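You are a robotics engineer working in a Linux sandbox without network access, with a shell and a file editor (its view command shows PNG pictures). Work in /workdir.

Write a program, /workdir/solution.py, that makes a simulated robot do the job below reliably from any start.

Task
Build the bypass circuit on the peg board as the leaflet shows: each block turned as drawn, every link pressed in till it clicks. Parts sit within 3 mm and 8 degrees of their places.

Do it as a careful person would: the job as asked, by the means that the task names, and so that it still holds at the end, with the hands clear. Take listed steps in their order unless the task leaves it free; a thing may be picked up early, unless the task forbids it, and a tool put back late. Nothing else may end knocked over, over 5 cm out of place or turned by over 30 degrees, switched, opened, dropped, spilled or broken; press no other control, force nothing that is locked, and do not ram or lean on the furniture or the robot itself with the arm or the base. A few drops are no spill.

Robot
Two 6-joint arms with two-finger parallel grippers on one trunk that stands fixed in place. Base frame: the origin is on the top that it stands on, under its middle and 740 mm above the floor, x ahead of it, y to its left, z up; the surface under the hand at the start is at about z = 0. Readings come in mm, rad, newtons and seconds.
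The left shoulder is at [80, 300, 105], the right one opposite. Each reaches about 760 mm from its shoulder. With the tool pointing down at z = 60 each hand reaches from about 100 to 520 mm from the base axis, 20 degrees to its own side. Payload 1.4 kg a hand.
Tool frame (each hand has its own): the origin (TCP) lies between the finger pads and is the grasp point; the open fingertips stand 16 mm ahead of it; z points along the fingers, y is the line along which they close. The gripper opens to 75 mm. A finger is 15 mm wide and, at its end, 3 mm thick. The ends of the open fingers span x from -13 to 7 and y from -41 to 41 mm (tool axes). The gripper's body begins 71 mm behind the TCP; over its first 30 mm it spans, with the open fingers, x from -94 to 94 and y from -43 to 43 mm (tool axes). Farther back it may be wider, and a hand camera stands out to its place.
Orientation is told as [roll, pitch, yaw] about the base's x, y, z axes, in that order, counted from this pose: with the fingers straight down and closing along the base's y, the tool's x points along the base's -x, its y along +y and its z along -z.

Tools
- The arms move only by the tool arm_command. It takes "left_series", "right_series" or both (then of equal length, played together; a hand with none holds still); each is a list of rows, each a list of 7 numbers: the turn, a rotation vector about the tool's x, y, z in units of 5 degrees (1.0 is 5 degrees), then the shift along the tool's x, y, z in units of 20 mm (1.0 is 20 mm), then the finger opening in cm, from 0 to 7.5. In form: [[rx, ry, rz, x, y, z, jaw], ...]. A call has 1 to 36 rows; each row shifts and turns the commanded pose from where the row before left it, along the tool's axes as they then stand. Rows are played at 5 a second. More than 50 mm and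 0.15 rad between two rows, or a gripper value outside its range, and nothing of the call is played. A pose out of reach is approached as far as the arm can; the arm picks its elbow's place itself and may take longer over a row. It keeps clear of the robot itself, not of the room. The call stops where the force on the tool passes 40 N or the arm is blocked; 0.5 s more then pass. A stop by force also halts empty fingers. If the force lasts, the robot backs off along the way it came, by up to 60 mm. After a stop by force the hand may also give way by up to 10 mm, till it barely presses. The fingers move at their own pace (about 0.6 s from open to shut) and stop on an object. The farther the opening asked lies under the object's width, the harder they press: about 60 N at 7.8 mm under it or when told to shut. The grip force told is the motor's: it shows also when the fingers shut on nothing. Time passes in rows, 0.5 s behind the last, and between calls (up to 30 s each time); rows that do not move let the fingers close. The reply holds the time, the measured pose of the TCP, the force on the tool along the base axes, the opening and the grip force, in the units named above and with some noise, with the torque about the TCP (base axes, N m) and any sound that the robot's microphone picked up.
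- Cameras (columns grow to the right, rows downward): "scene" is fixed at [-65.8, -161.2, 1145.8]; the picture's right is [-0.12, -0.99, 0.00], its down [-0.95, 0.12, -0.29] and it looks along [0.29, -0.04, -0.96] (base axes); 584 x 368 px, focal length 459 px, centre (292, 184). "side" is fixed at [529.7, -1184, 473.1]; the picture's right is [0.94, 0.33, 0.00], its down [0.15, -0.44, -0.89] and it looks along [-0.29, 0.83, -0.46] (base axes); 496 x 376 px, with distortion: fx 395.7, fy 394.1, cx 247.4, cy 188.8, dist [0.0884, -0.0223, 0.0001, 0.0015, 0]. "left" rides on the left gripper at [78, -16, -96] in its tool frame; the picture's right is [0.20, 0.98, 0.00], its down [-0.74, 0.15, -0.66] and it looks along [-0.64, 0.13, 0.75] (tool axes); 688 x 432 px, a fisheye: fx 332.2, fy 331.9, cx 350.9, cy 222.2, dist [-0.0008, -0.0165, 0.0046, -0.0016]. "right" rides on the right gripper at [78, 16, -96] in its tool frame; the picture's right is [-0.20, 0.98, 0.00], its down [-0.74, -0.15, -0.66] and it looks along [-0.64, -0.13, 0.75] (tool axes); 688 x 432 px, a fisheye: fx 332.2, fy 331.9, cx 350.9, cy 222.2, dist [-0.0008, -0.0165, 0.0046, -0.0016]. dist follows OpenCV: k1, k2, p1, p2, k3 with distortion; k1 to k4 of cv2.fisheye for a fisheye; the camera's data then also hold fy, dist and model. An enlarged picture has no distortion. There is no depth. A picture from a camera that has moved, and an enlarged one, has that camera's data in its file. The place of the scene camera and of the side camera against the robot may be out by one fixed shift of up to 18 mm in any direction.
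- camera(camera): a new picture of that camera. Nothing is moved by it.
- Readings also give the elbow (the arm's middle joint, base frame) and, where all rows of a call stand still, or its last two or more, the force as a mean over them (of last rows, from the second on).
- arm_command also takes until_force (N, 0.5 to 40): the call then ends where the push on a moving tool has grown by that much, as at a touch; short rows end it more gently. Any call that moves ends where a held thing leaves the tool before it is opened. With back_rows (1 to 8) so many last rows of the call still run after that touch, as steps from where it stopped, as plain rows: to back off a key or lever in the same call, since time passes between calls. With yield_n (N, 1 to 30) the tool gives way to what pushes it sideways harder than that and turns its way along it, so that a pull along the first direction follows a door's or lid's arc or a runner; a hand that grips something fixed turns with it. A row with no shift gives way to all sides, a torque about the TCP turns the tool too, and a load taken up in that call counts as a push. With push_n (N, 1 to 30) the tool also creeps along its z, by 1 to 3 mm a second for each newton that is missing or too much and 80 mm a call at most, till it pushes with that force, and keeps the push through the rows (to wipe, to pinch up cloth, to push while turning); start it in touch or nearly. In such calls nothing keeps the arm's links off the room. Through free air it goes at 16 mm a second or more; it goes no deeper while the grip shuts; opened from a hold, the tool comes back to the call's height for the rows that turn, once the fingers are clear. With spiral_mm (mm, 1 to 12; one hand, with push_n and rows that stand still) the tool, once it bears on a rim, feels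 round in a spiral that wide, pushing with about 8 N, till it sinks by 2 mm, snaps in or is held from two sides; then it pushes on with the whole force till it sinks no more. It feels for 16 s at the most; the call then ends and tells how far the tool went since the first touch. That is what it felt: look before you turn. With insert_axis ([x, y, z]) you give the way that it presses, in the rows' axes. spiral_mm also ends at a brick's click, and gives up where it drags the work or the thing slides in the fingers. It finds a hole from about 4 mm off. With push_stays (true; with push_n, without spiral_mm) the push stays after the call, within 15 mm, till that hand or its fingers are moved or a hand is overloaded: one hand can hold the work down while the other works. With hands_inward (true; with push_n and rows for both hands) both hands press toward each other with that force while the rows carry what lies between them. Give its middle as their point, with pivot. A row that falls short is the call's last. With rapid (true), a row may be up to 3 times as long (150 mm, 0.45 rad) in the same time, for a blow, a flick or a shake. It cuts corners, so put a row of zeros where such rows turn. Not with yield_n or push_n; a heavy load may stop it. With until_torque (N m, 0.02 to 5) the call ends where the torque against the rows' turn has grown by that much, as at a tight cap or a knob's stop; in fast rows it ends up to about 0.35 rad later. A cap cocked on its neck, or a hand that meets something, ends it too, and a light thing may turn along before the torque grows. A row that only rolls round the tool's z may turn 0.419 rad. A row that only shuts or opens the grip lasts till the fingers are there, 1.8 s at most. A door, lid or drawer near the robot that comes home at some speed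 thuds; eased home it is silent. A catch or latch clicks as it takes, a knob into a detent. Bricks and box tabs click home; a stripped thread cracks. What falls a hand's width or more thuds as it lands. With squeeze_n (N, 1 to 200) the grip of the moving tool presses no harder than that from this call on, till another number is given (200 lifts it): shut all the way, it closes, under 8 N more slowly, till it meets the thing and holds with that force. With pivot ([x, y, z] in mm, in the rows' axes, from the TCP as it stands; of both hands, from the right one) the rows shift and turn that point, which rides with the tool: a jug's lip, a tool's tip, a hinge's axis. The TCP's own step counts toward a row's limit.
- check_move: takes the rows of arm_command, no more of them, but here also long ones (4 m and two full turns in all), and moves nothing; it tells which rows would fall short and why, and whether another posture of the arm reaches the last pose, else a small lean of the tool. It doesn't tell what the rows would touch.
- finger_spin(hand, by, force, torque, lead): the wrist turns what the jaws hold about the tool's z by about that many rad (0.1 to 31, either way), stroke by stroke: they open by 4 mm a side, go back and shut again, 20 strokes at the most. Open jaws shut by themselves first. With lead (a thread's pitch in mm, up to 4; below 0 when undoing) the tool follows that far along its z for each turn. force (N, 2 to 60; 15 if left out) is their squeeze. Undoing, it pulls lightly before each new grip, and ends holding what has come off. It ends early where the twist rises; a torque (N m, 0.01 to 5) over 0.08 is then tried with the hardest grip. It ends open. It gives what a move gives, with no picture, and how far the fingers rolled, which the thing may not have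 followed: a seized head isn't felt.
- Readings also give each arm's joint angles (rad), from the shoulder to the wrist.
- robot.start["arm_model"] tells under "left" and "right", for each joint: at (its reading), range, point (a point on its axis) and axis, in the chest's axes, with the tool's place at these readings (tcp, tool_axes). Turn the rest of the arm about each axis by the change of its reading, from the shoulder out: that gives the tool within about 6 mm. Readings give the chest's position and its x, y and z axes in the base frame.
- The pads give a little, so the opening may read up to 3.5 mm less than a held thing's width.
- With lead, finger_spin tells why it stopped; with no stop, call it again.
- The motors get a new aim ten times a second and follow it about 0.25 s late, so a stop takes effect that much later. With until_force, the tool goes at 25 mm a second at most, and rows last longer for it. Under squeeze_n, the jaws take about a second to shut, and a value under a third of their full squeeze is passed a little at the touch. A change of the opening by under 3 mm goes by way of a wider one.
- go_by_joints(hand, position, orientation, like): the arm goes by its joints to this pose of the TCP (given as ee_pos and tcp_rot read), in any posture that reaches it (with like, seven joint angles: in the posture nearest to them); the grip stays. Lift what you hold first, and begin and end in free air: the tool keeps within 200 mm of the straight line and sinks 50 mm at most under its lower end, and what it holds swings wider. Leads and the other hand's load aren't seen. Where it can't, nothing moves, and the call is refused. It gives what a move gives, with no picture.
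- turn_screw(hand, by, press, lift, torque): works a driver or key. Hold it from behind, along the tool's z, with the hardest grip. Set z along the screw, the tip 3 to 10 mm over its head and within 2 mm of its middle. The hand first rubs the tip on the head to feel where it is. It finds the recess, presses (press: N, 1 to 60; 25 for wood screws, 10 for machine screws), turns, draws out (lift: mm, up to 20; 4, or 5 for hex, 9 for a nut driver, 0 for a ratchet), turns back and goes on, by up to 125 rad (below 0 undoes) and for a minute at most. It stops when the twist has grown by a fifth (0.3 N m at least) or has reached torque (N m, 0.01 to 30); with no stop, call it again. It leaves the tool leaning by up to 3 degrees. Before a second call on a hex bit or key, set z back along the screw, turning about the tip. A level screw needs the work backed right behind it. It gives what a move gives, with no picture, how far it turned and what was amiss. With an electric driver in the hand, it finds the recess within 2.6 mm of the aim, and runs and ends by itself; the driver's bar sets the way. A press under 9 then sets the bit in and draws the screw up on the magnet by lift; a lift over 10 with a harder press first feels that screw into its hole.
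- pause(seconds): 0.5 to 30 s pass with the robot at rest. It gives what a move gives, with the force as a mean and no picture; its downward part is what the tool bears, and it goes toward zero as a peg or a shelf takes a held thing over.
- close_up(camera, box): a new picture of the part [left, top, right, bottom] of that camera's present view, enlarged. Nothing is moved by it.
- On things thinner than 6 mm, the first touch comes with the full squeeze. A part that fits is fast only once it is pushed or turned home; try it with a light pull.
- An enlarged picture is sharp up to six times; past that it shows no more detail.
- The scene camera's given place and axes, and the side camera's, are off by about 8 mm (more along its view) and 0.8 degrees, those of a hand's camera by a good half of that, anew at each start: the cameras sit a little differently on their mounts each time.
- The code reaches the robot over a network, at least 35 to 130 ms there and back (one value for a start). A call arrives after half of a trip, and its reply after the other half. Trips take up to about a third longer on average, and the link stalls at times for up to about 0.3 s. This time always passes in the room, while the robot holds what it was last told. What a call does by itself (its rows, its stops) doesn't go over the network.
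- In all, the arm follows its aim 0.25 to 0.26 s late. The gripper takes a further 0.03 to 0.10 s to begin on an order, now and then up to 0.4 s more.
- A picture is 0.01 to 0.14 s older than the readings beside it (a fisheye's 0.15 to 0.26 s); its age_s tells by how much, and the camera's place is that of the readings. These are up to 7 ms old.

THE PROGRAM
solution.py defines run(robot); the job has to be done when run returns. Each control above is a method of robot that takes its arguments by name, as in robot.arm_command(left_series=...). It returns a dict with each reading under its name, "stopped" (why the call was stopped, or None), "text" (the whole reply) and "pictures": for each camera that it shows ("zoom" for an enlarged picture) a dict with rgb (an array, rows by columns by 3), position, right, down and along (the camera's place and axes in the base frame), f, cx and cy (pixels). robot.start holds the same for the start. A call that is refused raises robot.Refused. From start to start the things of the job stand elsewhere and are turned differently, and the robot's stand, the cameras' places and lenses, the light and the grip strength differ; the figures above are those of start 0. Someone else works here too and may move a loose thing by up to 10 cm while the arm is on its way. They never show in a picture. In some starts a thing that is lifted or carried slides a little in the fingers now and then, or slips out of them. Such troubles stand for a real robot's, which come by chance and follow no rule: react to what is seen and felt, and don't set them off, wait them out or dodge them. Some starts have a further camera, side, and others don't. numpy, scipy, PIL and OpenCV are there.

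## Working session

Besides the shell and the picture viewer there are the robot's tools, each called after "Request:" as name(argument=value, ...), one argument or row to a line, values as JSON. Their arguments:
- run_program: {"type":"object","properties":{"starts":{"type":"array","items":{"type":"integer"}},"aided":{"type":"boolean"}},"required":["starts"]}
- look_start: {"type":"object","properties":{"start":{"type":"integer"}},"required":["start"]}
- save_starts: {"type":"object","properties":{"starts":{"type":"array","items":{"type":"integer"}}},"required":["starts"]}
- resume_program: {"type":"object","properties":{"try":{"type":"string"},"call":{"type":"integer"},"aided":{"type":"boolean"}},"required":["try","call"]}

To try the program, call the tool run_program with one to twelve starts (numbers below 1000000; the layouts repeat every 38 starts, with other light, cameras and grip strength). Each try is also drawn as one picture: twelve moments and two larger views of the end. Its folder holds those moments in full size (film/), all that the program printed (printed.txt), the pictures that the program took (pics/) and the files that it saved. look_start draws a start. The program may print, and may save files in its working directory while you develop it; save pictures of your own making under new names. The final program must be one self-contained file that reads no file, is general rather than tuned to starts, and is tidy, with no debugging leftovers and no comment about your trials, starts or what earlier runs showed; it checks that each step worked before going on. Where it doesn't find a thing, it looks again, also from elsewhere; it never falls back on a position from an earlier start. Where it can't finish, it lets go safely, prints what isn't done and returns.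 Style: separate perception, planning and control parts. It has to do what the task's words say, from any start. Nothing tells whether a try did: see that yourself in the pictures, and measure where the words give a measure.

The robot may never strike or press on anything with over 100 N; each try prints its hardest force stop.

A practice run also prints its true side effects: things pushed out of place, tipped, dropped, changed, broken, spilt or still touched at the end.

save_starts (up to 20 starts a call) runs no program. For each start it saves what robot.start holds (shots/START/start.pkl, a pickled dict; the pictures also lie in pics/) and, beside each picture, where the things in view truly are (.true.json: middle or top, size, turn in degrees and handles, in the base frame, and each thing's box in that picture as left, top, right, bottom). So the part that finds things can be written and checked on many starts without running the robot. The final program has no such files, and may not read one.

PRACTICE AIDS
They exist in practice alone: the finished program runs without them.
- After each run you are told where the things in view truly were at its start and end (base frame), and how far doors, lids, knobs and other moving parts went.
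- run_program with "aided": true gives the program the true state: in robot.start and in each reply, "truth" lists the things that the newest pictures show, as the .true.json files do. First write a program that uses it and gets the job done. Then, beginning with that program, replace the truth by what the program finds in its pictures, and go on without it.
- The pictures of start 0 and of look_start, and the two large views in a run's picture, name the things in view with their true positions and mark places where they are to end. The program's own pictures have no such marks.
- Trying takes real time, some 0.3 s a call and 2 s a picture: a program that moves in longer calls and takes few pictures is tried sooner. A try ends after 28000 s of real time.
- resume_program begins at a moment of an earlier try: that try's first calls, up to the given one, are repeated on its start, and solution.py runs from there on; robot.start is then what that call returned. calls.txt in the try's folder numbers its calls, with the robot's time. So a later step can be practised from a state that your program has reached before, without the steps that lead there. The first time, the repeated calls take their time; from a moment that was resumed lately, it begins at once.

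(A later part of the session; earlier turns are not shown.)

```bash
cd /workdir; sed -n 48,165p src/35_layout.py; cat src/60_control.py
```

```text
def fit_load(wide, close, tool, opening, kind, held, is_measured):
    """The pose in the tool's frame of a held part, from a wide and a close view, or None.

    Edges behind the part can mimic its own, so it counts as slid or swung only where that fits clearly better.
    """
    def best_fit(deviation, reaches, starts):
        return max((fit_pose([(shape, held)], close, tool, deviation, fingers, reaches, start)
                    for shape in kind.close_shapes for start in starts), key=lambda fit: fit.score)

    fingers = gripper_blockers(tool, opening, 0.7)
    if is_measured:
        fit = best_fit(spread(0.1, 0.1, 0.1, 0.1), NARROWING[-1:], [tool])
    else:
        fit = best_fit(GRASP_DOUBT, NARROWING, [tool @ pose(rot_x(roll * DEG)) for roll in (0, -1.5, 1.5)])
    twists = twist_grid(0, (36 * DEG, 6 * DEG), 0, (14, 2), 0, (8, 2))
    sunk = [tool @ shift(*(depth * DOWNWARD @ tool[:3, :3] * [1, 0, 1])) for depth in (0, 2.5, 5, 7.5, 10)]
    moved = best_fit(np.array([1.5 * DEG, 8 * DEG, 1.5 * DEG, 6, 0.6, 5]), NARROWING[1:],
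                     sunk + search_poses([(kind.shape, held)], wide, tool, twists, 3, fingers))
    if moved.support > fit.support + 0.1 and moved.score > fit.score:
        fit = moved
    if fit.support <= 0.5:
        return None
    seen = inverse(tool) @ fit.pose @ held
    distance, angle = pose_gap(held @ shift(*kind.centre), seen @ shift(*kind.centre))
    is_end_on = kind.is_link and abs(held[1, 0]) > 0.7      # then the camera judges its depth and roll poorly
    return held if is_end_on and distance < 6.5 and angle < 9 * DEG else seen


def held_attitude(close, tool, opening, kind, held):
    """A held part's pose in the tool's frame, turned by quarters if its pins, print or width plainly say so."""
    fingers = gripper_blockers(tool, opening, 0.7)
    turns = [np.eye(3), *attitudes(kind, True)] if kind.is_link else attitudes(kind, False)
    options = [held @ pose(rotation, kind.centre - rotation @ kind.centre) for rotation in turns]
    fits = [max((fit_pose([(shape, option)], close, tool, GRASP_DOUBT, fingers, NARROWING)
                 for shape in kind.close_shapes), key=lambda fit: fit.score) for option in options]
    widths = np.array([kind.widths[np.argmax(np.abs(option[1, :3]))] for option in options])
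    belief = np.array([fit.support for fit in fits]) - 0.15 * (np.abs(widths - PAD_GIVE - opening) > 0.7)
    best = int(np.argmax([(2 * share - 1) * fit.count for share, fit in zip(belief, fits)]))
    return options[best] if belief[best] > max(0.87, belief[0] + 0.08) else held


def fit_offered(wide, close, fingers, kind, place):
    """The pose of a part that the other hand holds out at about this place."""
    def best_fit(reaches, starts):
        return max((fit_pose([(shape, np.eye(4))], close, place, spread(2, 2, 4, 4), fingers, reaches, start)
                    for shape in kind.close_shapes for start in starts), key=lambda fit: fit.score)

    twists = twist_grid(0, 0, 0, (8, 2), (8, 2), (6, 3))
    first = best_fit((3, 1.5, 0.8, 0.5), search_poses([(kind.shape, np.eye(4))], wide, place, twists, 3, fingers)).pose
    sights = unit(apply(first, kind.centre + np.outer((-0.5, 0.5), kind.size * (1, 0, 0))) - close[1][:3, 3])
    slid = [shift(*depth * sight) @ first for sight in sights for depth in (-8, -4, 4, 8, 12)]
    fit = best_fit((0.8, 0.6, 0.5, 0.5), [first, *slid])
    return fit.pose if fit.support > 0.55 else place


def depth_amendment(tool, camera, height):
    """The change of a grasp for a held part that touches a surface but seems this high above it.

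    What the camera is least sure of is how far away the part is.
    """
    sight = unit(tool[:3, 3] - camera[:3, 3])
    return shift(*(np.clip(height * sight[2] / (sight[2] ** 2 + 0.15), -3, 3) * sight @ tool[:3, :3]))


class Layout:
    """What is known of the table: the fixed things, the loose parts, the filled slots and what has been seen."""

    def __init__(self, calibration):
        self.calibration = calibration
        self.rack = self.leaflet = None
        self.clutter, self.loose, self.filled = [], [], []
        self.lost = []            # parts that may turn up again, and then keep their history
        self.hints = []           # what the scene camera could not quite make out as parts, the likeliest first
        self.cells = np.mgrid[-30:680:20, WORKSPACE[0][1] + 10:WORKSPACE[1][1]:20].reshape(2, -1).T
        self.cell_doubts = np.full(len(self.cells), np.inf)   # of the best view of each cell of the table

    @property
    def board(self):
        return self.calibration.board()

    def missing(self):
        """How many parts of each kind are not yet on the board."""
        return collections.Counter(slot.kind for slot in SLOTS if slot not in self.filled)

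    def uncovered(self):
        """The filled slots that no link lies on."""
        return [slot for slot in self.filled if not any(other.lies_on(slot) for other in self.filled)]

    def board_members(self):
        pegs = [(PEG, shift(slot.x, slot.y, BOARD_SIZE[2]))
                for slot in SLOTS if not slot.kind.is_link and slot not in self.filled]
        return [(PLATE, np.eye(4)), *pegs, *((slot.kind.shape, slot.pose) for slot in self.filled)]

    def plates(self):
        tabs = [Body(TAB, self.board @ shift(0, side * (BOARD_SIZE[1] / 2 + 11), 0)) for side in (-1, 1)]
        rack = [] if self.rack is None else [Body(RACK.covers[0], self.rack)]
        return [Body(PLATE.covers[0], self.board), *tabs, *rack, *ARM_PLATES]

    def fittings(self):
        """The free pegs and the parts in place."""
        return [Body(shape.covers[0], self.board @ frame) for shape, frame in self.board_members()[1:]]

    def furniture(self):
        return MAST + self.clutter + ([] if self.leaflet is None else [Body(LEAFLET_STAND, self.leaflet, 6.0)])

    def fixed_bodies(self):
        return self.plates() + self.fittings() + self.furniture()

    def near(self, point, radius):
        """Which cells of the table lie round a point."""
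        return np.linalg.norm(self.cells - point[:2], axis=1) < radius

    def open_table(self):
        """The cells round the board that have been seen, where a part may be set down if nothing lies there."""
        return self.cells[np.isfinite(self.cell_doubts) & self.near(self.board[:3, 3], 360)
                          & (np.abs(self.cells[:, 0] - 310) < 210)]

# ======================================================================
# Control: the arms and their cameras
# ======================================================================

TOUCH = 10.0
ROW_UNITS = np.array([5 * DEG] * 3 + [20] * 3)
DOWNWARD = np.array([0.0, 0.0, -1.0])


class Trouble(Exception):
    """A step didn't work out."""


class Arm:
    """One arm: where it truly is, what it holds, and the calls that move it."""

    def __init__(self, rig, name):
        self.rig, self.name, self.side = rig, name, SIDES[name]
        self.jaw = self.opening = 75.0
        self.push = 0.0           # the upward force on the tool
        self.part = self.grasp = None
        self.deliveries = 0       # how often it has set out with the held part
        self.play = np.zeros(6)
        self.motor_joints = None

    def read(self, reply):
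        told = pose(Rotation.from_euler("xyz", reply[self.name + "_tcp_rot"]).as_matrix() @ DOWN,
                    reply[self.name + "_ee_pos"])
        joints = solve_joints(self.side, told)
        if joints is None:
            angles = np.array(reply[self.name + "_joint angles"])[[0, 1, 3, 4, 5, 6]] - [0, 0, 0, 0, np.pi / 2, 0]
            joints = angles * [-self.side, 1, 1, 1, self.side, self.side]
        if self.motor_joints is not None:
            self.play = np.clip(self.play - (joints - self.motor_joints), -BACKLASH, BACKLASH)
        self.motor_joints = joints
        self.opening, self.push = reply[self.name + "_grip_width"], reply[self.name + "_ft_force"][2]

    @property
    def link_joints(self):
        return self.motor_joints + self.play

    @property
    def tool(self):
        return self.rig.calibration.tool(self.side, self.link_joints)

    @property
    def joints(self):
        """The joint angles of a faultless arm with its tool where this one's is."""
        joints = solve_joints(self.side, self.tool)
        return self.link_joints + self.rig.calibration.offsets(self.side) if joints is None else joints

    @property
    def camera(self):
        return self.rig.calibration.camera(self.side, self.link_joints)

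    @property
    def posture(self):
        load = self.part and Body(self.part.kind.bounds, inverse(self.grasp.pose))
        return Posture(self.side, self.rig.calibration.offsets(self.side), np.clip(self.jaw, self.opening, 75), load)

    @property
    def load(self):
        """The held part as a list of bodies."""
        return [Body(self.part.kind.bounds, self.tool @ inverse(self.grasp.pose), 1.5)] if self.part else []

    @property
    def bodies(self):
        return arm_bodies(self.side, self.joints, self.opening) + self.load

    def load_error(self, target):
        """How far the held part is above where a pose of the tool would put it, and how far aside its worse end is."""
        ends = apply(inverse(self.grasp.pose), [(side * self.part.kind.size[0] / 2, 0, 0) for side in (-1, 1)])
        errors = apply(self.tool, ends) - apply(target, ends)
        return errors[:, 2].mean(), np.abs(errors[:, :2]).max()

    def holds(self, width):
        return -3.0 < self.opening - width < 2.5

    def check_hold(self):
        if self.part and not self.holds(self.grasp.width):
            raise Trouble(f"the {self.part.kind.name} slipped in the {self.name} hand")

    def _play(self, twists, **options):
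        """Play rows; tells whether they were stopped."""
        rows = [[*map(float, twist / ROW_UNITS), min(self.jaw, 75.0) / 10] for twist in twists]
        return bool(self.rig.call("arm_command", **{self.name + "_series": rows}, **options)["stopped"])

    def follow(self, path, force=None):
        """Go through joint angles, one row for each.  With a force, a touch ends it; tells whether one did."""
        for first in range(0, len(path), 24):
            poses = [self.rig.calibration.reading(self.side, self.joints)]
            for joints in path[first:first + 24]:
                poses += poses_between(poses[-1], self.rig.calibration.reading(self.side, joints), 48.0, 0.145)
            twists = [pose_twist(inverse(a) @ b) for a, b in zip(poses, poses[1:] + poses[-1:])]
            stopped = any(self._play(twists[row:row + 36], **({"until_force": force} if force else {}))
                          for row in range(0, len(twists), 36))
            self.check_hold()
            if stopped and not force:
                raise Trouble(f"the {self.name} arm was stopped: {self.rig.reply['stopped']}")
            if stopped:
                return True
        return False

    def line(self, target, step=15.0, force=None):
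        path = line_path(self.posture, self.tool, target, step)
        if path is None:
            raise Trouble(f"the {self.name} hand can't reach its aim")
        return self.follow(path, force)

    def advance(self, target, way, distance):
        """Go to a distance short of a pose along a direction, but not back; tells whether it met something.

        Going back would take the joints through their slack and spoil the aim.
        """
        left = (target[:3, 3] - self.tool[:3, 3]) @ way
        return self.line(shift(*(-min(distance, left - 0.2) * way)) @ target, 4.0, force=TOUCH)

    def approach(self, target, way, distances):
        """Near a pose along a direction in stages, each of which makes up for the last one's error."""
        touched = any(self.advance(target, way, distance) for distance in distances)
        if touched and (target[:3, 3] - self.tool[:3, 3]) @ way > 4:
            raise Trouble(f"the {self.name} hand met something on its way")

    def set_jaw(self, opening):
        self.jaw = float(opening)
        self._play(np.zeros((2, 6)))

    def grip(self, part, grasp):
        """Shut the fingers on a part.  They square it between them, and leave its other errors as they are."""
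        error = pose_twist(inverse(part.pose @ grasp.entry) @ self.tool) * [0, 1, 0, 1, 0, 1]
        self.set_jaw(0)
        if not self.holds(grasp.width):
            raise Trouble(f"the {self.name} hand didn't get the {part.kind.name}")
        self.part, self.deliveries = part, 0
        self.grasp = Grasp(grasp.pose @ twist_pose(error), grasp.axis, grasp.width)

    def release(self, gap):
        self.part = self.grasp = None
        self.set_jaw(self.opening + 2 * gap)

    def picture(self):
        self.rig.call("pause", seconds=0.5)
        return Picture(self.rig.call("camera", camera=self.name)["pictures"][self.name])

    def two_views(self, body, picture):
        """This hand's present view, and an enlargement of the stretch of it that shows a body."""
        pixels = picture.project(apply(inverse(self.camera) @ body.pose, body.solid.corners))
        half = np.clip(0.5 * np.ptp(pixels, axis=0).max() + 15, 60, 200)
        middle = np.clip((pixels.min(0) + pixels.max(0)) / 2, half, [picture.width - half, picture.height - half])
        corners = np.concatenate([middle - half, middle + half]).tolist()
        close = Picture(self.rig.call("close_up", camera=self.name, box=corners)["pictures"]["zoom"])
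        return (picture, self.camera), (close, self.camera)


class Rig:
    """The robot as a whole."""

    def __init__(self, robot):
        self.robot = robot
        self.calibration = Calibration()
        self.arms = {side: Arm(self, name) for name, side in SIDES.items()}
        self.clicks = 0           # links heard going home, less those heard coming out
        self.read(robot.start)

    def read(self, reply):
        self.reply = reply
        heard = str(reply.get("heard"))
        self.clicks += ("snap" in heard or "click" in heard) - ("pop" in heard)
        for arm in self.arms.values():
            arm.read(reply)

    def call(self, name, **arguments):
        try:
            reply = getattr(self.robot, name)(**arguments)
        except self.robot.Refused as refusal:
            raise Trouble(f"a call was refused: {refusal}") from None
        if "left_ee_pos" in reply:
            self.read(reply)
        return reply

    def scene_picture(self):
        """The scene camera's view at about a pixel to the millimetre."""
        whole = self.call("camera", camera="scene")["pictures"]["scene"]
        scale = min(4, math.ceil(whole["position"][2] / whole["f"] / 1.1))
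        size = np.array(whole["rgb"].shape[1::-1]) / scale
        boxes = [[*(size * cell).tolist(), *(size * cell + size).tolist()] for cell in np.ndindex(scale, scale)]
        tiles = [self.call("close_up", camera="scene", box=corners)["pictures"]["zoom"] for corners in boxes]
        return stitched(whole, tiles, scale)
```

```bash
cd /workdir; cat src/65_scout.py src/68_handler.py
```

```text
# ======================================================================
# Control: going about and looking
# ======================================================================

class Scout:
    """Moves the arms about the table and keeps the layout up to date from their cameras."""

    def __init__(self, rig):
        self.rig, self.arms, self.calibration = rig, rig.arms, rig.calibration
        self.layout = Layout(rig.calibration)
        self.scene_camera = None
        self.chores = collections.deque()   # looks to take as soon as the hands are free

    def room(self, arm):
        loose = [part.body for part in self.layout.loose]
        return Room(self.layout.fixed_bodies() + loose + self.arms[-arm.side].bodies, BLOCK_HEIGHT)

    def travel(self, arm, goal, wanted=12.0):
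        """Take an arm to a posture by a free way."""
        if goal is None:
            raise Trouble(f"the {arm.name} hand can't reach its aim")
        goal = arm.posture.limited(goal)
        room, tool = self.room(arm), forward(arm.side, goal)
        for attempt in range(3):
            distance, angle = pose_gap(arm.tool, tool)
            if attempt and distance < 8 and angle < 3 * DEG:
                return
            paths = (find_path(arm.posture, room, arm.joints, goal, gap) for gap in (wanted, wanted / 2, 2.0))
            is_near = distance < 20 and angle < 6 * DEG
            path = sweep(arm.posture, arm.joints, goal) if is_near else next(filter(None, paths), None)
            if path is None:
                raise Trouble(f"the {arm.name} arm has no free way")
            arm.follow(path)
        if pose_gap(arm.tool, tool)[0] > 12:
            raise Trouble(f"the {arm.name} arm fell short")

    def park(self, arm, wanted=20.0):
        if np.abs(arm.joints - parked(arm.side)).max() > 0.15:
            self.travel(arm, parked(arm.side), wanted)

    def robot_bodies(self):
        return [body for arm in self.arms.values() for body in arm.bodies]

    def screens(self, arm):
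        """What of the robot can hide things from this arm's camera."""
        return gripper_blockers(arm.tool, arm.opening) + arm.bodies[:2] + arm.load + self.arms[-arm.side].bodies

    def see_fingers(self, arm, picture):
        fit = fit_fingers((picture, arm.camera), arm.tool, arm.opening)
        if fit.support > 0.7:
            self.calibration.see_fingers(arm.side, inverse(arm.camera) @ fit.pose, fit.covariance)

    def see_board(self, arm, picture):
        """The board's pose as this arm has to reckon with it here, or None."""
        doubt = self.calibration.doubt(arm.side, arm.link_joints)
        fit = self.layout.fit_board((picture, arm.camera), self.screens(arm), doubt)
        if fit.support < 0.55 or fit.count < 60:
            return None
        seen = inverse(arm.camera) @ fit.pose
        return arm.camera @ seen if self.calibration.see_board(arm.side, arm.link_joints, seen, fit.covariance) else None

    def see_load(self, arm, picture):
        """Measure how the held part sits in the hand."""
        (wide, close), part, grasp = arm.two_views(arm.load[0], picture), arm.part, arm.grasp
        held = inverse(grasp.pose)
        if not grasp.is_measured:
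            held = held_attitude(close, arm.tool, arm.opening, part.kind, held)
        if (held := fit_load(wide, close, arm.tool, arm.opening, part.kind, held, grasp.is_measured)) is None:
            return
        if not grasp.is_measured:
            part.pose = part.pose @ grasp.pose @ held
        arm.grasp = Grasp(inverse(held), int(np.argmax(np.abs(held[1, :3]))), grasp.width, is_measured=True)

    def see_parts(self, arm, picture, point, radius):
        view, screens = (picture, arm.camera), self.screens(arm)
        self.layout.see_rack(view, screens)
        return self.layout.see_parts(view, screens, point[:2] - radius, point[:2] + radius, HAND_DOUBT)

    def views_of(self, point, distances, clearance):
        """Arms and postures from which a point shows, the best first."""
        options = []
        for arm in self.arms.values():
            room = Room(self.layout.fixed_bodies() + arm_bodies(-arm.side, parked(-arm.side), 75), BLOCK_HEIGHT)
            options += [(cost + 0.3 * np.abs(joints - arm.joints).max(), arm, joints) for cost, joints
                        in viewpoints(replace(arm.posture, opening=75.0), room, point, distances, clearance)]
        return [option[1:] for option in sorted(options, key=lambda option: option[0])]

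    def pictures_of(self, point, most, distances=(200, 260), clearance=20.0):
        """Pictures (arm, picture) of a point, each taken from another side."""
        eyes = []
        for arm, joints in self.views_of(point, distances, clearance):
            eye = self.calibration.camera(arm.side, joints)[:3, 3]
            if len(eyes) < most and all(np.linalg.norm(eye - other) > 110 for other in eyes):
                eyes.append(eye)
                self.park(self.arms[-arm.side])
                arm.jaw = 75.0
                self.travel(arm, joints)
                yield arm, arm.picture()

    def find_board(self, scene):
        """Get a first rough place for the board, from the scene camera or else from high over the table."""
        from_hands = ((picture, arm.camera) for y in (-250.0, 0.0, 250.0)
                      for arm, picture in self.pictures_of(np.array([300.0, y, 0.0]), 1, (440,), 60.0))
        for view in itertools.chain([(scene, scene.told)], from_hands):
            for ranges in ((120, 440, 6), (180, 520, 45)):
                fit = locate(self.layout.board_members(), view, shift(320, 0, 0), ranges, spread(0.8, 2, 10, 10))
                if fit.support > 0.5:
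                    self.calibration.state[:3] = *fit.pose[:2, 3], yaw_of(fit.pose)
                    return fit.pose if view[0] is scene else self.layout.board
        raise Trouble("the board was not found")

    def calibrate(self, arm):
        """Learn the arm's errors from those views of the board that tell the most about them."""
        def merit(view):
            cost, joints = view
            doubt = self.calibration.doubt(arm.side, joints) / spread(0.3, 0.3, 1.0, 1.0)
            return np.log1p(doubt ** 2).sum() - 1.2 * cost if good else -abs(cost - 4.7)

        self.park(self.arms[-arm.side], 30.0)
        views = viewpoints(arm.posture, self.room(arm), self.layout.board[:3, 3], (210, 280, 360, 440), 45.0)
        good = 0
        for _ in range(min(8, len(views))):
            _, joints = views.pop(int(np.argmax([merit(view) for view in views])))
            with contextlib.suppress(Trouble):
                self.travel(arm, joints, 45.0)
            picture = arm.picture()
            self.see_fingers(arm, picture)
            good += self.see_board(arm, picture) is not None
            if good == 4:
                break

    def set_up(self):
        """Clear the scene camera's view, find the board, calibrate both arms on it and take in the table."""
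        for arm in self.arms.values():
            self.see_fingers(arm, arm.picture())
            drawn_in = np.array([arm.joints[0], -0.35, 2.0, 1.45, 0.0, 0.0])
            arm.follow(sweep(arm.posture, arm.joints, drawn_in) + sweep(arm.posture, drawn_in, parked(arm.side)))
        scene, robot = self.rig.scene_picture(), self.robot_bodies()
        from_board = inverse(self.find_board(scene)) @ scene.told
        rough = self.layout.board
        self.layout.see_fixed_things((scene, rough @ from_board), robot)
        for arm in sorted(self.arms.values(), key=lambda arm: arm.side * rough[1, 3]):
            self.calibrate(arm)
        self.scene_camera = self.layout.board @ from_board
        self.take_in(scene, robot)

    def take_in(self, scene, robot):
        self.layout.see_fixed_things((scene, self.scene_camera), robot)
        self.layout.see_parts((scene, self.scene_camera), robot, *WORKSPACE, SCENE_DOUBT)

    def survey(self):
        """Look at the whole table again through the scene camera."""
        for arm in self.arms.values():
            self.park(arm)
        self.take_in(self.rig.scene_picture(), self.robot_bodies())

    def inspect(self, point, kind=None):
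        """Look round a point, from a second side too unless a part of this kind turns up."""
        point = np.array([*point[:2], 10.0])
        elsewhere = [part for part in self.layout.loose if np.linalg.norm(part.centre - point) > 40]
        for arm, picture in self.pictures_of(point, 2):
            if any(part.kind is kind and part not in elsewhere for part in self.see_parts(arm, picture, point, 160)):
                return

    def lose(self, part):
        """Forget a part that isn't where it should be, and look for it round there."""
        self.layout.forget(part)
        self.chores.append(functools.partial(self.inspect, part.centre, part.kind))

    def look_further(self, cells, anchor):
        """Look at the stretch of these cells of the table where a part is likeliest to lie."""
        neighbours = np.linalg.norm(cells[:, None] - cells, axis=-1) < 70
        best = np.argmax(neighbours @ np.exp(-np.linalg.norm(cells - anchor[:2, 3], axis=1) / 200))
        point = np.array([*cells[best], 10.0])
        self.layout.cell_doubts[self.layout.near(point, 45)] = HAND_DOUBT
        for arm, picture in self.pictures_of(point, 1):
            self.see_parts(arm, picture, point, 200)

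    def search(self, kinds):
        """The looks to take for a missing part of these kinds, from the quickest to the most thorough."""
        for_links = any(kind.is_link for kind in kinds)
        anchor = self.layout.rack if for_links and self.layout.rack is not None else self.layout.board
        for doubt, most in ((SCENE_DOUBT, 2), (SCENE_DOUBT, 14), (HAND_DOUBT, 40)):
            for hint in [hint for hint in self.layout.hints if hint.kind in kinds][:most]:
                self.layout.hints.remove(hint)
                yield functools.partial(self.inspect, hint.centre, hint.kind)
            for _ in range(most):
                if len(cells := self.layout.unseen(doubt)):
                    yield functools.partial(self.look_further, cells, anchor)
            yield self.survey

    def misfits(self, slots, pictures=()):
        """Those of the slots whose parts are seen from two sides not to sit right."""
        middle = apply(self.layout.board, np.mean([slot.pose[:3, 3] for slot in slots], 0))
        doubts = collections.Counter()
        for arm, picture in itertools.chain(pictures, self.pictures_of(middle, 3)):
            if (board := self.see_board(arm, picture)) is not None:
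                sits = {slot: self.layout.sits((picture, arm.camera), self.screens(arm), board, slot) for slot in slots}
                slots = [slot for slot in slots if not sits[slot]]
                doubts.update(slot for slot in slots if sits[slot] is not None)
            if not slots:
                break
        return [slot for slot in slots if doubts[slot] >= 2]


# ======================================================================
# Control: picking, passing on and seating
# ======================================================================

WRIST_GIVE = 0.2          # mm for each newton, which the readings don't show
ENTERED = 4.5             # a part that is less high above its place is on its peg or in its holes


class Handler(Scout):
    """The moves of the hands on the parts."""

    def pick(self, arm, plan):
        """Take a part from the hover posture above it."""
        part, target = plan.part, plan.part.pose @ plan.grasp.entry
        arm.jaw = plan.grasp.span + 2 * plan.care.gap
        arm.approach(target, target[:3, 2], (24, 12, 5, 1.5, 0))
        arm.grip(part, plan.grasp)
        self.layout.loose.remove(part)
        arm.line(backed(target, HOVER), 8.0)

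    def set_down(self, arm, place):
        part = arm.part
        self.see_load(arm, arm.picture())
        target = place @ arm.grasp.pose
        for height in (20, 10, 4, -1.0):
            if arm.advance(target, DOWNWARD, height):
                break
        part.pose, part.doubt, part.misses = place, 2.0, []
        self.layout.loose.append(part)
        arm.release(8.0)
        arm.line(lifted(target, HOVER), 8.0)

    def let_go(self, arm):
        """Lower the held part onto whatever is under it, and leave it there."""
        with contextlib.suppress(Trouble):
            if arm.tool[2, 2] > -0.85:
                self.travel(arm, raised(arm.joints, 130, 0.4, 1.0))
            height = apply(arm.load[0].pose, arm.part.kind.bounds.corners)[:, 2].min()
            arm.line(lifted(arm.tool, -height), 4.0, force=TOUCH)
        self.lose(replace(arm.part, pose=arm.load[0].pose))
        arm.release(8.0)
        arm.line(backed(arm.tool, HOVER), 8.0)

    def hand_over(self, giver, delivery):
        """Pass the held part to the other hand, in which it is upright when that points down."""
        taker, part, taken = self.arms[-giver.side], giver.part, delivery.taken
        self.travel(giver, giver.posture.joints_for(delivery.target @ giver.grasp.pose, -0.1))
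        self.see_load(giver, giver.picture())
        place = giver.load[0].pose
        taker.jaw = taken.width + 2 * MEETING_GAP
        self.travel(taker, taker.posture.joints_for(backed(place @ taken.pose, MEETING_RUN), -0.1), 32.0)
        fingers = [body for arm in (giver, taker) for body in gripper_blockers(arm.tool, arm.opening, 0.5)]
        offered = fit_offered(*taker.two_views(giver.load[0], taker.picture()), fingers, part.kind, place)
        target = offered @ taken.pose @ shift(0, 0, 3.5 * (giver.deliveries > 1))
        taker.approach(target, target[:3, 2], (25, 12, 5, 1.5, 0))
        taker.grip(replace(part, pose=offered), taken)
        taker.part.pose = shift(*place[:2, 3], 0)
        giver.release(MEETING_GAP)
        giver.line(backed(giver.tool, MEETING_RUN), 8.0)

    def sight(self, arm, in_board, amendment):
        """Come down over the slot; gives the tool's pose that seats the held part."""
        target = planned = self.layout.board @ in_board @ arm.grasp.pose @ amendment
        for _ in range(3):
            arm.approach(target, DOWNWARD, (26, 19))
            picture = arm.picture()
            self.see_load(arm, picture)
            board = self.see_board(arm, picture)
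            former = target
            target = (self.layout.board if board is None else board) @ in_board @ arm.grasp.pose @ amendment
            if pose_gap(planned, target)[1] > 10 * DEG:
                raise Trouble(f"the {arm.part.kind.name} swung in the {arm.name} hand")
            distance, angle = pose_gap(former, target)
            if distance < 4 and angle < 4 * DEG:
                break
            arm.line(lifted(target, 32), 6.0)
        return target

    @staticmethod
    def line_up(arm, target):
        """Creep down till the held part is just above its peg or its holes, and again if it isn't true to them."""
        for run_up in ((), (23.0, 19.0), (23.0, 19.0)):
            if run_up:
                arm.line(lifted(target, 29), 6.0)
            for aim in (*run_up, 16.0, 13.5, 11.8, 10.5, 9.5):
                touched = arm.advance(target, DOWNWARD, aim)
                height, miss = arm.load_error(target)
                if touched or height < (12.5 if miss < 0.7 else 9.5):
                    break
            if miss < (1.2 if arm.part.kind.is_link else 1.7):
                return

    def press(self, arm, target):
        """Press the held part down step by step, but not once it slides aside or stands firm.

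        Gives None when it is home, which a link tells by a click, or else the height at which it got stuck.
        """
        clicks, is_link = self.rig.clicks, arm.part.kind.is_link
        arm.line(lifted(target, 3.0), 1.4, force=TOUCH)
        for steps in itertools.count():
            reading, miss = arm.load_error(target)
            height = reading + WRIST_GIVE * max(0.0, arm.push)
            if self.rig.clicks > clicks or (not is_link and reading < 1.0):
                return None
            has_entered = height < ENTERED
            most_miss, most_push, most_steps = (3.0, 26.0, 7) if has_entered else (1.8 if is_link else 3.0, 14.5, 4)
            if miss > most_miss or arm.push > most_push or steps >= most_steps:
                return None if has_entered and not is_link else height
            arm.line(lifted(arm.tool, -3.0) if has_entered else lifted(target, reading - 3.0), 1.6, force=28.0)

    def seat(self, arm, slot, in_board):
        """Put the held part into its slot; tells whether it went in."""
        amendment = np.eye(4)
        for _ in range(4):
            target = self.sight(arm, in_board, amendment)
            self.line_up(arm, target)
            height = self.press(arm, target)
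            if height is None:
                self.layout.filled.append(slot)
                arm.release(6.5)
            elif slot.kind.is_link:
                amendment = amendment @ depth_amendment(arm.tool, arm.camera, height - PIN_LENGTH)
            arm.line(lifted(target, HOVER), 7.0)
            if height is None or height < ENTERED:
                return height is None
        return False

    def steady(self):
        """After a trouble, see what the hands hold and back them off; gives the parts that fell, where they were."""
        fallen = []
        for arm in sorted(self.arms.values(), key=lambda arm: arm.part is not None):
            arm.set_jaw(arm.jaw)
            if arm.part and arm.opening < 2:
                fallen.append(replace(arm.part, pose=arm.load[0].pose))
                arm.part = None
            if arm.part:
                arm.grasp = replace(arm.grasp, width=arm.opening)
            elif arm.jaw == 0:
                arm.release(6.0)
            if arm.posture.clearance(self.room(arm), arm.joints, 5.0) < 5:
                with contextlib.suppress(Trouble):
                    arm.line(backed(arm.tool, 28), 7.0)
        return fallen
```

```bash
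cd /workdir; cat src/70_job.py src/12_parts.py
```

```text
# ======================================================================
# Control: the job
# ======================================================================

MOST_ATTEMPTS = 10        # on one part
MOST_SETBACKS = 25        # between two seated parts


class Job(Handler):
    """Fetches the parts one by one and seats them, step by step as the leaflet has it."""

    def open_slots(self):
        """The open slots of the first step that has any."""
        slots = [slot for slot in SLOTS if slot not in self.layout.filled]
        return [slot for slot in slots if slot.step == slots[0].step]

    def planner(self, part, slots, care):
        return Planner(self.layout, part, slots, {side: arm.joints for side, arm in self.arms.items()}, care)

    def choose(self, parts, sides=(1, -1)):
        """The best plan for one of the parts and one of the hands, or None."""
        def cost(plan):
            return plan.cost + plan.part.attempts + max(0.0, 130 - plan.part.score) / 10

        for care, direct_only in itertools.product(CARES, (True, False)):
            planners = (self.planner(part, self.open_slots(), care) for part in parts)
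            plans = filter(None, (planner.plan(sides, direct_only) for planner in planners))
            if plan := min(plans if direct_only else itertools.islice(plans, 2), key=cost, default=None):
                return plan
        return None

    def candidates(self):
        """The loose parts that lie in the way of the open slots, or else those that belong into them."""
        slots, parts = self.open_slots(), [part for part in self.layout.loose if part.attempts < MOST_ATTEMPTS]
        room = Room([Body(slot.kind.berth, self.layout.board @ slot.pose) for slot in slots])
        in_the_way = [part for part in parts if room.clearance([part.body], 0.0) < 0]
        return sorted(in_the_way or [part for part in parts if any(slot.kind is part.kind for slot in slots)],
                      key=lambda part: (part.attempts, -part.score))

    def look_closely(self, plan, keeps_hand):
        """Go to the hover posture of a plan and see the part from there; gives a fresh plan for it."""
        arm, part = self.arms[plan.side], plan.part
        self.park(self.arms[-arm.side])
        arm.jaw = looking_width(plan.grasp)
        self.travel(arm, plan.hover)
        if part not in self.see_parts(arm, arm.picture(), part.centre, 100):
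            self.lose(part)
            raise Trouble(f"the {part.kind.name} isn't where it was")
        fresh = (keeps_hand and self.choose([part], [arm.side])) or self.choose([part])
        if fresh is None:
            raise Trouble(f"no grasp was found on the {part.kind.name}")
        return fresh

    def fetch(self, parts):
        """Pick up one of the parts, after a close look at it."""
        if (plan := self.choose(parts)) is None:
            parts[0].attempts += 4
            parts[0].misses.clear()
            self.chores.append(functools.partial(self.inspect, parts[0].centre, parts[0].kind))
            raise Trouble(f"there is no way to take the {parts[0].kind.name}")
        plan.part.attempts += 1
        try:
            for looks_left in (2, 1, 0):
                arm, plan = self.arms[plan.side], self.look_closely(plan, looks_left < 2)
                distance, angle = pose_gap(arm.tool, forward(plan.side, plan.hover))
                is_in_place = distance < 15 and angle < 10 * DEG
                if plan.side == arm.side and (is_in_place or not looks_left):
                    if not is_in_place:
                        self.travel(arm, plan.hover)
                    return self.pick(arm, plan)
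            raise Trouble(f"neither hand is sure of the {plan.part.kind.name}")
        except Trouble:
            plan.part.misses.append(plan.part.pose @ plan.grasp.entry)
            raise

    def deliver(self, arm):
        """Bring the held part into a slot, onto the table or into the other hand; after two failures, put it down."""
        part, other = arm.part, self.arms[-arm.side]
        arm.deliveries += 1
        if arm.deliveries > 4:
            self.let_go(arm)
            return
        self.park(other)
        self.see_load(arm, arm.picture())
        hopeful = arm.deliveries <= 2
        planners = (self.planner(part, self.open_slots() * hopeful, care) for care in CARES[:2])
        delivery = next(filter(None, (planner.delivery(arm.side, arm.grasp, hopeful) for planner in planners)), None)
        if delivery is None:
            raise Trouble(f"there is no place for the {part.kind.name} as it is held")
        if delivery.taken:
            self.hand_over(arm, delivery)
            other.deliveries = 0 if part.kind.is_link else 2   # a block's print has to be seen on the table first
            return
        self.travel(arm, arm.posture.joints_for(lifted(delivery.target @ arm.grasp.pose, HOVER), -0.1))
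        if delivery.slot is None:
            self.set_down(arm, delivery.target)
        elif self.seat(arm, delivery.slot, inverse(self.layout.board) @ delivery.target):
            arm.set_jaw(75)
            self.check([delivery.slot], [(arm, arm.picture())])
        else:
            arm.deliveries = 2
            self.chores.extend([self.check_all, functools.partial(self.inspect, delivery.target[:3, 3])])
            raise Trouble(f"the {delivery.slot} didn't go in")

    def check(self, slots, pictures=()):
        """Make sure that these slots hold their parts; one that doesn't is open again."""
        for slot in self.misfits(slots, pictures) if slots else ():
            print(f"The {slot} doesn't sit right.")
            self.layout.filled.remove(slot)
            self.lose(Part(slot.kind, self.layout.board @ slot.pose, score=200.0))

    def check_all(self):
        self.check(self.layout.uncovered())

    def next_action(self, search):
        """What to do next, or None if there is nothing left to do or to try."""
        for arm in self.arms.values():
            if arm.part:
                return functools.partial(self.deliver, arm)
        if self.chores:
            return self.chores.popleft()
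        if not self.open_slots():
            return None
        if parts := self.candidates():
            return functools.partial(self.fetch, parts)
        for part in self.layout.loose:
            part.attempts = max(0, part.attempts - 1)
        return next(search, None)

    def build(self):
        most_filled, setbacks, search = -1, 0, None
        while setbacks < MOST_SETBACKS:
            if len(self.layout.filled) > most_filled:
                most_filled, setbacks = len(self.layout.filled), 0
                search = self.search({slot.kind for slot in self.open_slots()})
                if most_filled in (sum(not slot.kind.is_link for slot in SLOTS), len(SLOTS)):
                    self.chores.append(self.check_all)
            if (action := self.next_action(search)) is None:
                return
            try:
                action()
                setbacks += 0.1
            except Trouble as trouble:
                print(f"Trouble: {trouble}.")
                setbacks += 1
                for part in self.steady():
                    self.lose(part)

    def finish(self):
        """Leave the hands empty and clear, and tell how far the job got."""
        for arm in self.arms.values():
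            with contextlib.suppress(Trouble):
                if arm.part:
                    self.let_go(arm)
                self.park(arm)
        undone = [str(slot) for slot in SLOTS if slot not in self.layout.filled]
        print("Not done: " + "; ".join(undone) + "." if undone else "The circuit is built.")


def run(robot):
    job = Job(Rig(robot))
    try:
        job.set_up()
        job.build()
    except Trouble as trouble:
        print(f"Giving up: {trouble}.")
    finally:
        job.finish()
# ======================================================================
# The kit, the leaflet's plan and the gripper
# ======================================================================

BLOCK_WIDTH, BLOCK_HEIGHT, SOCKET_WIDTH, PORT = 40.0, 18.0, 18.8, 13.0
LINK_WIDTH, LINK_HEIGHT, PIN_LENGTH, PIN_RADIUS = 12.0, 18.0, 7.0, 2.5
BOARD_SIZE = np.array([204.0, 244.0, 12.0])
RACK_SIZE = np.array([216.0, 168.0, 12.0])
LEAFLET_WIDTH, LEAFLET_LENGTH, LEAFLET_LEAN = 424.0, 304.0, 0.5
PEG_WIDTH, PEG_HEIGHT, PEG_CHAMFER = 18.0, 7.0, 1.6
PRINT_SCALE = 10


def block_print(ports, discs=(), strips=(), width=3.6):
    """The bright print on a block's top, as a picture with x to the right and y down."""
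    def pixels(points):
        return np.round((np.array(points, float) + BLOCK_WIDTH / 2) * PRINT_SCALE - 0.5).astype(np.int32)

    image = np.zeros((int(BLOCK_WIDTH * PRINT_SCALE),) * 2, np.uint8)
    for a, b, *own_width in strips:
        a, b = np.array(a, float), np.array(b, float)
        across = unit(b - a)[::-1] * [1, -1] * (own_width[0] if own_width else width) / 2
        cv2.fillConvexPoly(image, pixels([a - across, a + across, b + across, b - across]), 255)
    rings = [(port, 5.15, 255) for port in ports] + [(port, 3.35, 0) for port in ports]
    for centre, radius, value in [(*disc, 255) for disc in discs] + rings:
        cv2.circle(image, tuple(map(int, pixels(centre))), round(radius * PRINT_SCALE), value, -1)
    return image


def print_outline(image):
    """The lines round the print."""
    points, tangents = [], []
    for contour in cv2.findContours(image, cv2.RETR_LIST, cv2.CHAIN_APPROX_NONE)[0]:
        line = (contour[::-1, 0] + 0.5) / PRINT_SCALE - BLOCK_WIDTH / 2
        points.append(line[::PRINT_SCALE])
        tangents.append(unit(np.roll(line, -5, 0) - np.roll(line, 5, 0))[::PRINT_SCALE])
    return Marks(np.insert(np.concatenate(points), 2, BLOCK_HEIGHT, 1), np.insert(np.concatenate(tangents), 2, 0, 1),
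                 facing=1)


def socket_outline():
    """The rim of the hole in a block's underside."""
    lines = np.array([np.array([(along, SOCKET_WIDTH / 2, 0), (1, 0, 0)]) @ rot_z(quarter * np.pi / 2)
                      for quarter in range(4) for along in np.linspace(-8, 8, 12)])
    return Marks(lines[:, 0], lines[:, 1], polarity=0, facing=-1)


@dataclass(eq=False)
class Kind:
    """A kind of part.  Its frame stands on the table under the upright part's middle."""
    name: str
    shape: Shape
    colour: tuple             # against the table, as logarithms: red over green, blue over green, brightness
    size: np.ndarray
    period: float             # the turn about z after which it looks the same
    is_link: bool
    close_shapes: list        # true enough for an enlarged picture, one for each way round that shows there

    def __post_init__(self):
        self.bounds = standing_box(self.size, spacing=6.0)
        self.berth = standing_box(self.size + (26, 26, 10), spacing=10.0)   # the room that seating it takes

    @property
    def widths(self):
        """The size of its body, without pins."""
        return self.size - [0, 0, self.is_link * PIN_LENGTH]

    @property
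    def centre(self):
        """The middle of its body."""
        return np.array([0, 0, (self.size[2] + self.is_link * PIN_LENGTH) / 2])


def block_kind(name, colour, period, image):
    body = rounded_box(BLOCK_WIDTH, BLOCK_WIDTH, 0, BLOCK_HEIGHT, (0.6, 0.6), 0.5, creases=False)
    size = np.array([BLOCK_WIDTH, BLOCK_WIDTH, BLOCK_HEIGHT])
    shape = Shape([body], [print_outline(image), socket_outline()], [standing_box(size)])
    return Kind(name, shape, colour, size, period, False, [shape])


def link_kind(name, colour, pitch, corners):
    span = pitch - 2 * PORT
    size = np.array([span + LINK_WIDTH, LINK_WIDTH, LINK_HEIGHT])
    body = rounded_box(size[0], LINK_WIDTH, PIN_LENGTH, LINK_HEIGHT, (3.5, 3.5), 1.1, spacing=1.0)
    pin = [(radius * np.cos(angle), radius * np.sin(angle), z) for angle in np.arange(10) * np.pi / 5
           for radius, z in ((1.1, 0), (PIN_RADIUS, 1.6), (PIN_RADIUS, PIN_LENGTH))]
    pins = [Solid(np.add(pin, (x, 0, 0)), spacing=1.0, creases=False) for x in (-span / 2, span / 2)]
    cover = box([-size[0] / 2, -LINK_WIDTH / 2, PIN_LENGTH], [size[0] / 2, LINK_WIDTH / 2, size[2]])
    close_shapes = [Shape([rounded_box(size[0], LINK_WIDTH, PIN_LENGTH, LINK_HEIGHT, ends, 0.55, spacing=0.7), *pins])
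                    for ends in sorted({corners, corners[::-1]})]
    return Kind(name, Shape([body, *pins], covers=[cover]), colour, size, np.pi, True, close_shapes)


EAST, NORTH, WEST, SOUTH, MIDDLE = (PORT, 0), (0, PORT), (-PORT, 0), (0, -PORT), (0, 0)
WELL_PRINT = block_print([EAST], [((-7.2, 0), 9.2)], [(MIDDLE, EAST)])
COIL_STRIPS = [(WEST, (-3.9, 0)), ((-5, 0), (-5, 15.4)), ((-5, 14.3), (0, 14.3)), ((0, 15.4), (0, -15.4)),
               ((0, -14.3), (5, -14.3)), ((5, -15.4), (5, 0)), ((3.9, 0), EAST)]

INLET = block_kind("inlet block", (-0.47, 0.65, -0.6), 2 * np.pi, WELL_PRINT)
OUTLET = block_kind("outlet block", (0.38, 0.72, -0.48), 2 * np.pi, WELL_PRINT)
TEE = block_kind("tee block", (0.24, -1.25, -0.42), 2 * np.pi,
                 block_print([EAST, NORTH, SOUTH], strips=[(MIDDLE, EAST), (NORTH, SOUTH)]))
ELBOW = block_kind("elbow block", (0.68, -0.78, -0.52), 2 * np.pi,
                   block_print([EAST, NORTH], strips=[(MIDDLE, EAST), (MIDDLE, NORTH)]))
COIL = block_kind("coil block", (-0.72, -0.45, -0.73), np.pi, block_print([EAST, WEST], strips=COIL_STRIPS, width=2.2))
SENSOR = block_kind("sensor block", (0.04, 0.07, -1.18), np.pi,
                    block_print([EAST, WEST], strips=[(WEST, EAST), ((0, -14.4), (0, 14.4), 10.4)]))
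WHITE_LINK = link_kind("short link", (0.055, 0.03, 0.2), 60, (2.8, 5.0))
RED_LINK = link_kind("long link", (1.3, 0.05, -0.9), 72, (5.0, 5.0))
KINDS = [INLET, OUTLET, TEE, ELBOW, COIL, SENSOR, WHITE_LINK, RED_LINK]


@dataclass(eq=False)
class Slot:
    """Where the leaflet puts a part.  The board's x points away from the robot, its y to the left."""
    step: int
    kind: Kind
    x: float
    y: float
    degrees: float

    @property
    def pose(self):
        height = BOARD_SIZE[2] + self.kind.is_link * (BLOCK_HEIGHT - PIN_LENGTH)
        return flat_pose(self.x, self.y, self.degrees * DEG, height)

    def lies_on(self, other):
        return self.kind.is_link > other.kind.is_link and math.dist((self.x, self.y), (other.x, other.y)) < BLOCK_WIDTH

    def __str__(self):
        return f"{self.kind.name} at ({self.x}, {self.y}) on the board"


SLOTS = [
    Slot(2, INLET, 0, 90, -90), Slot(2, TEE, 0, 30, 90), Slot(2, OUTLET, 0, -30, -90), Slot(2, TEE, 0, -90, 90),
    Slot(3, ELBOW, 72, 30, 180), Slot(3, COIL, 72, -30, 90), Slot(3, ELBOW, 72, -90, 90),
    Slot(3, ELBOW, -72, 30, -90), Slot(3, SENSOR, -72, -30, 90), Slot(3, ELBOW, -72, -90, 0),
    *[Slot(4, RED_LINK, x, y, 0) for x in (36, -36) for y in (30, -90)],
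    *[Slot(4, WHITE_LINK, x, y, 90) for x, y in ((0, 60), (0, -60), (72, 0), (72, -60), (-72, 0), (-72, -60))],
]

PLATE = Shape([rounded_box(BOARD_SIZE[0], BOARD_SIZE[1], 0, BOARD_SIZE[2], (2.0, 2.0), 1.5, spacing=3.0, creases=False)],
              covers=[standing_box(BOARD_SIZE, spacing=6.0)])
PEG = Shape([Solid([(sx * half, sy * half, z) for sx in (-1, 1) for sy in (-1, 1) for half, z in (
    (PEG_WIDTH / 2, 0), (PEG_WIDTH / 2, PEG_HEIGHT - PEG_CHAMFER), (PEG_WIDTH / 2 - PEG_CHAMFER, PEG_HEIGHT))])])
RACK = Shape([standing_box(RACK_SIZE, spacing=3.0)])
TAB = standing_box((26, 24, 6))
LEAFLET_TOP = LEAFLET_LENGTH * np.array([np.sin(LEAFLET_LEAN), 0, np.cos(LEAFLET_LEAN)])
LEAFLET = Shape([Solid([(x + depth, y, z) for x, _, z in (np.zeros(3), LEAFLET_TOP) for depth in (0, 1)
                        for y in (-LEAFLET_WIDTH / 2, LEAFLET_WIDTH / 2)], spacing=6.0, creases=False)])
LEAFLET_STAND = Solid([(x, y, z) for x, _, z in (np.zeros(3), LEAFLET_TOP, (LEAFLET_TOP[0] + 30, 0, 0))
                       for y in (-LEAFLET_WIDTH / 2, LEAFLET_WIDTH / 2)], spacing=20.0)
MAST = [Body(solid, np.eye(4), 3.0) for solid in (
    Solid([(55 * np.cos(a), 55 * np.sin(a), z) for a in np.arange(12) * np.pi / 6 for z in (0, 45)], spacing=18.0),
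    coarse_box((-38, -38, 0), (38, 38, 100)),
    Solid([(x + dx, dy, z) for x, z in ((0, 90), (-210, 580)) for dx in (-24, 24) for dy in (-22, 22)], spacing=18.0))]
ARM_PLATES = [Body(coarse_box((-38, -102, 0), (38, 102, 4)), shift(60, 300 * side, 0)) for side in (-1, 1)]

# A finger in the tool's frame, with y counted outward from half the opening.
FINGER_SECTIONS = [  # z, least x, most x, least y, most y
    (16, -7, 6, -0.2, 2.8), (-11, -30, 6.2, 0.9, 7.6), (-46, -66, 6.2, 2.2, 22.5), (-62, -66, 6.2, 2.2, 26)]
FINGER_EDGES = np.array([
    [(5.73, -0.24, 15.61), (6.0, 2.69, 16.37)], [(6.0, 2.69, 16.37), (6.05, 7.58, -11.0)],
    [(6.05, 7.58, -11.0), (6.21, 22.12, -46.15)], [(-50.33, 2.15, -34.0), (-6.88, -0.32, 14.52)]])
FINGER_PIECES = {side: [Solid([(x, side * y, z) for z, *limits in pair for x in limits[:2] for y in limits[2:]])
                        for pair in zip(FINGER_SECTIONS, FINGER_SECTIONS[1:])] for side in (-1, 1)}
PALM = box((-96, -66, -101), (8, 66, -52))
FINGERTIP, PAD_GIVE = 16.0, 1.1


def finger_silhouette(opening):
    """The outline that the open fingers show to their camera."""
    points, tangents = [], []
    for side, (a, b) in itertools.product((-1, 1), FINGER_EDGES):
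        for share in np.linspace(0.1, 0.9, 2 + int(np.linalg.norm(b - a) / 2)):
            points.append((a + share * (b - a) + [0, opening / 2, 0]) * [1, side, 1])
            tangents.append(unit(b - a) * [side, 1, side])
    return Shape([], [Marks(np.array(points), np.array(tangents))])


def gripper_blockers(tool, opening, margin=1.0):
    """The gripper as it hides things from a camera."""
    return [Body(PALM, tool, margin)] + [Body(piece, tool @ shift(0, side * opening / 2, 0), margin)
                                         for side, pieces in FINGER_PIECES.items() for piece in pieces]
```

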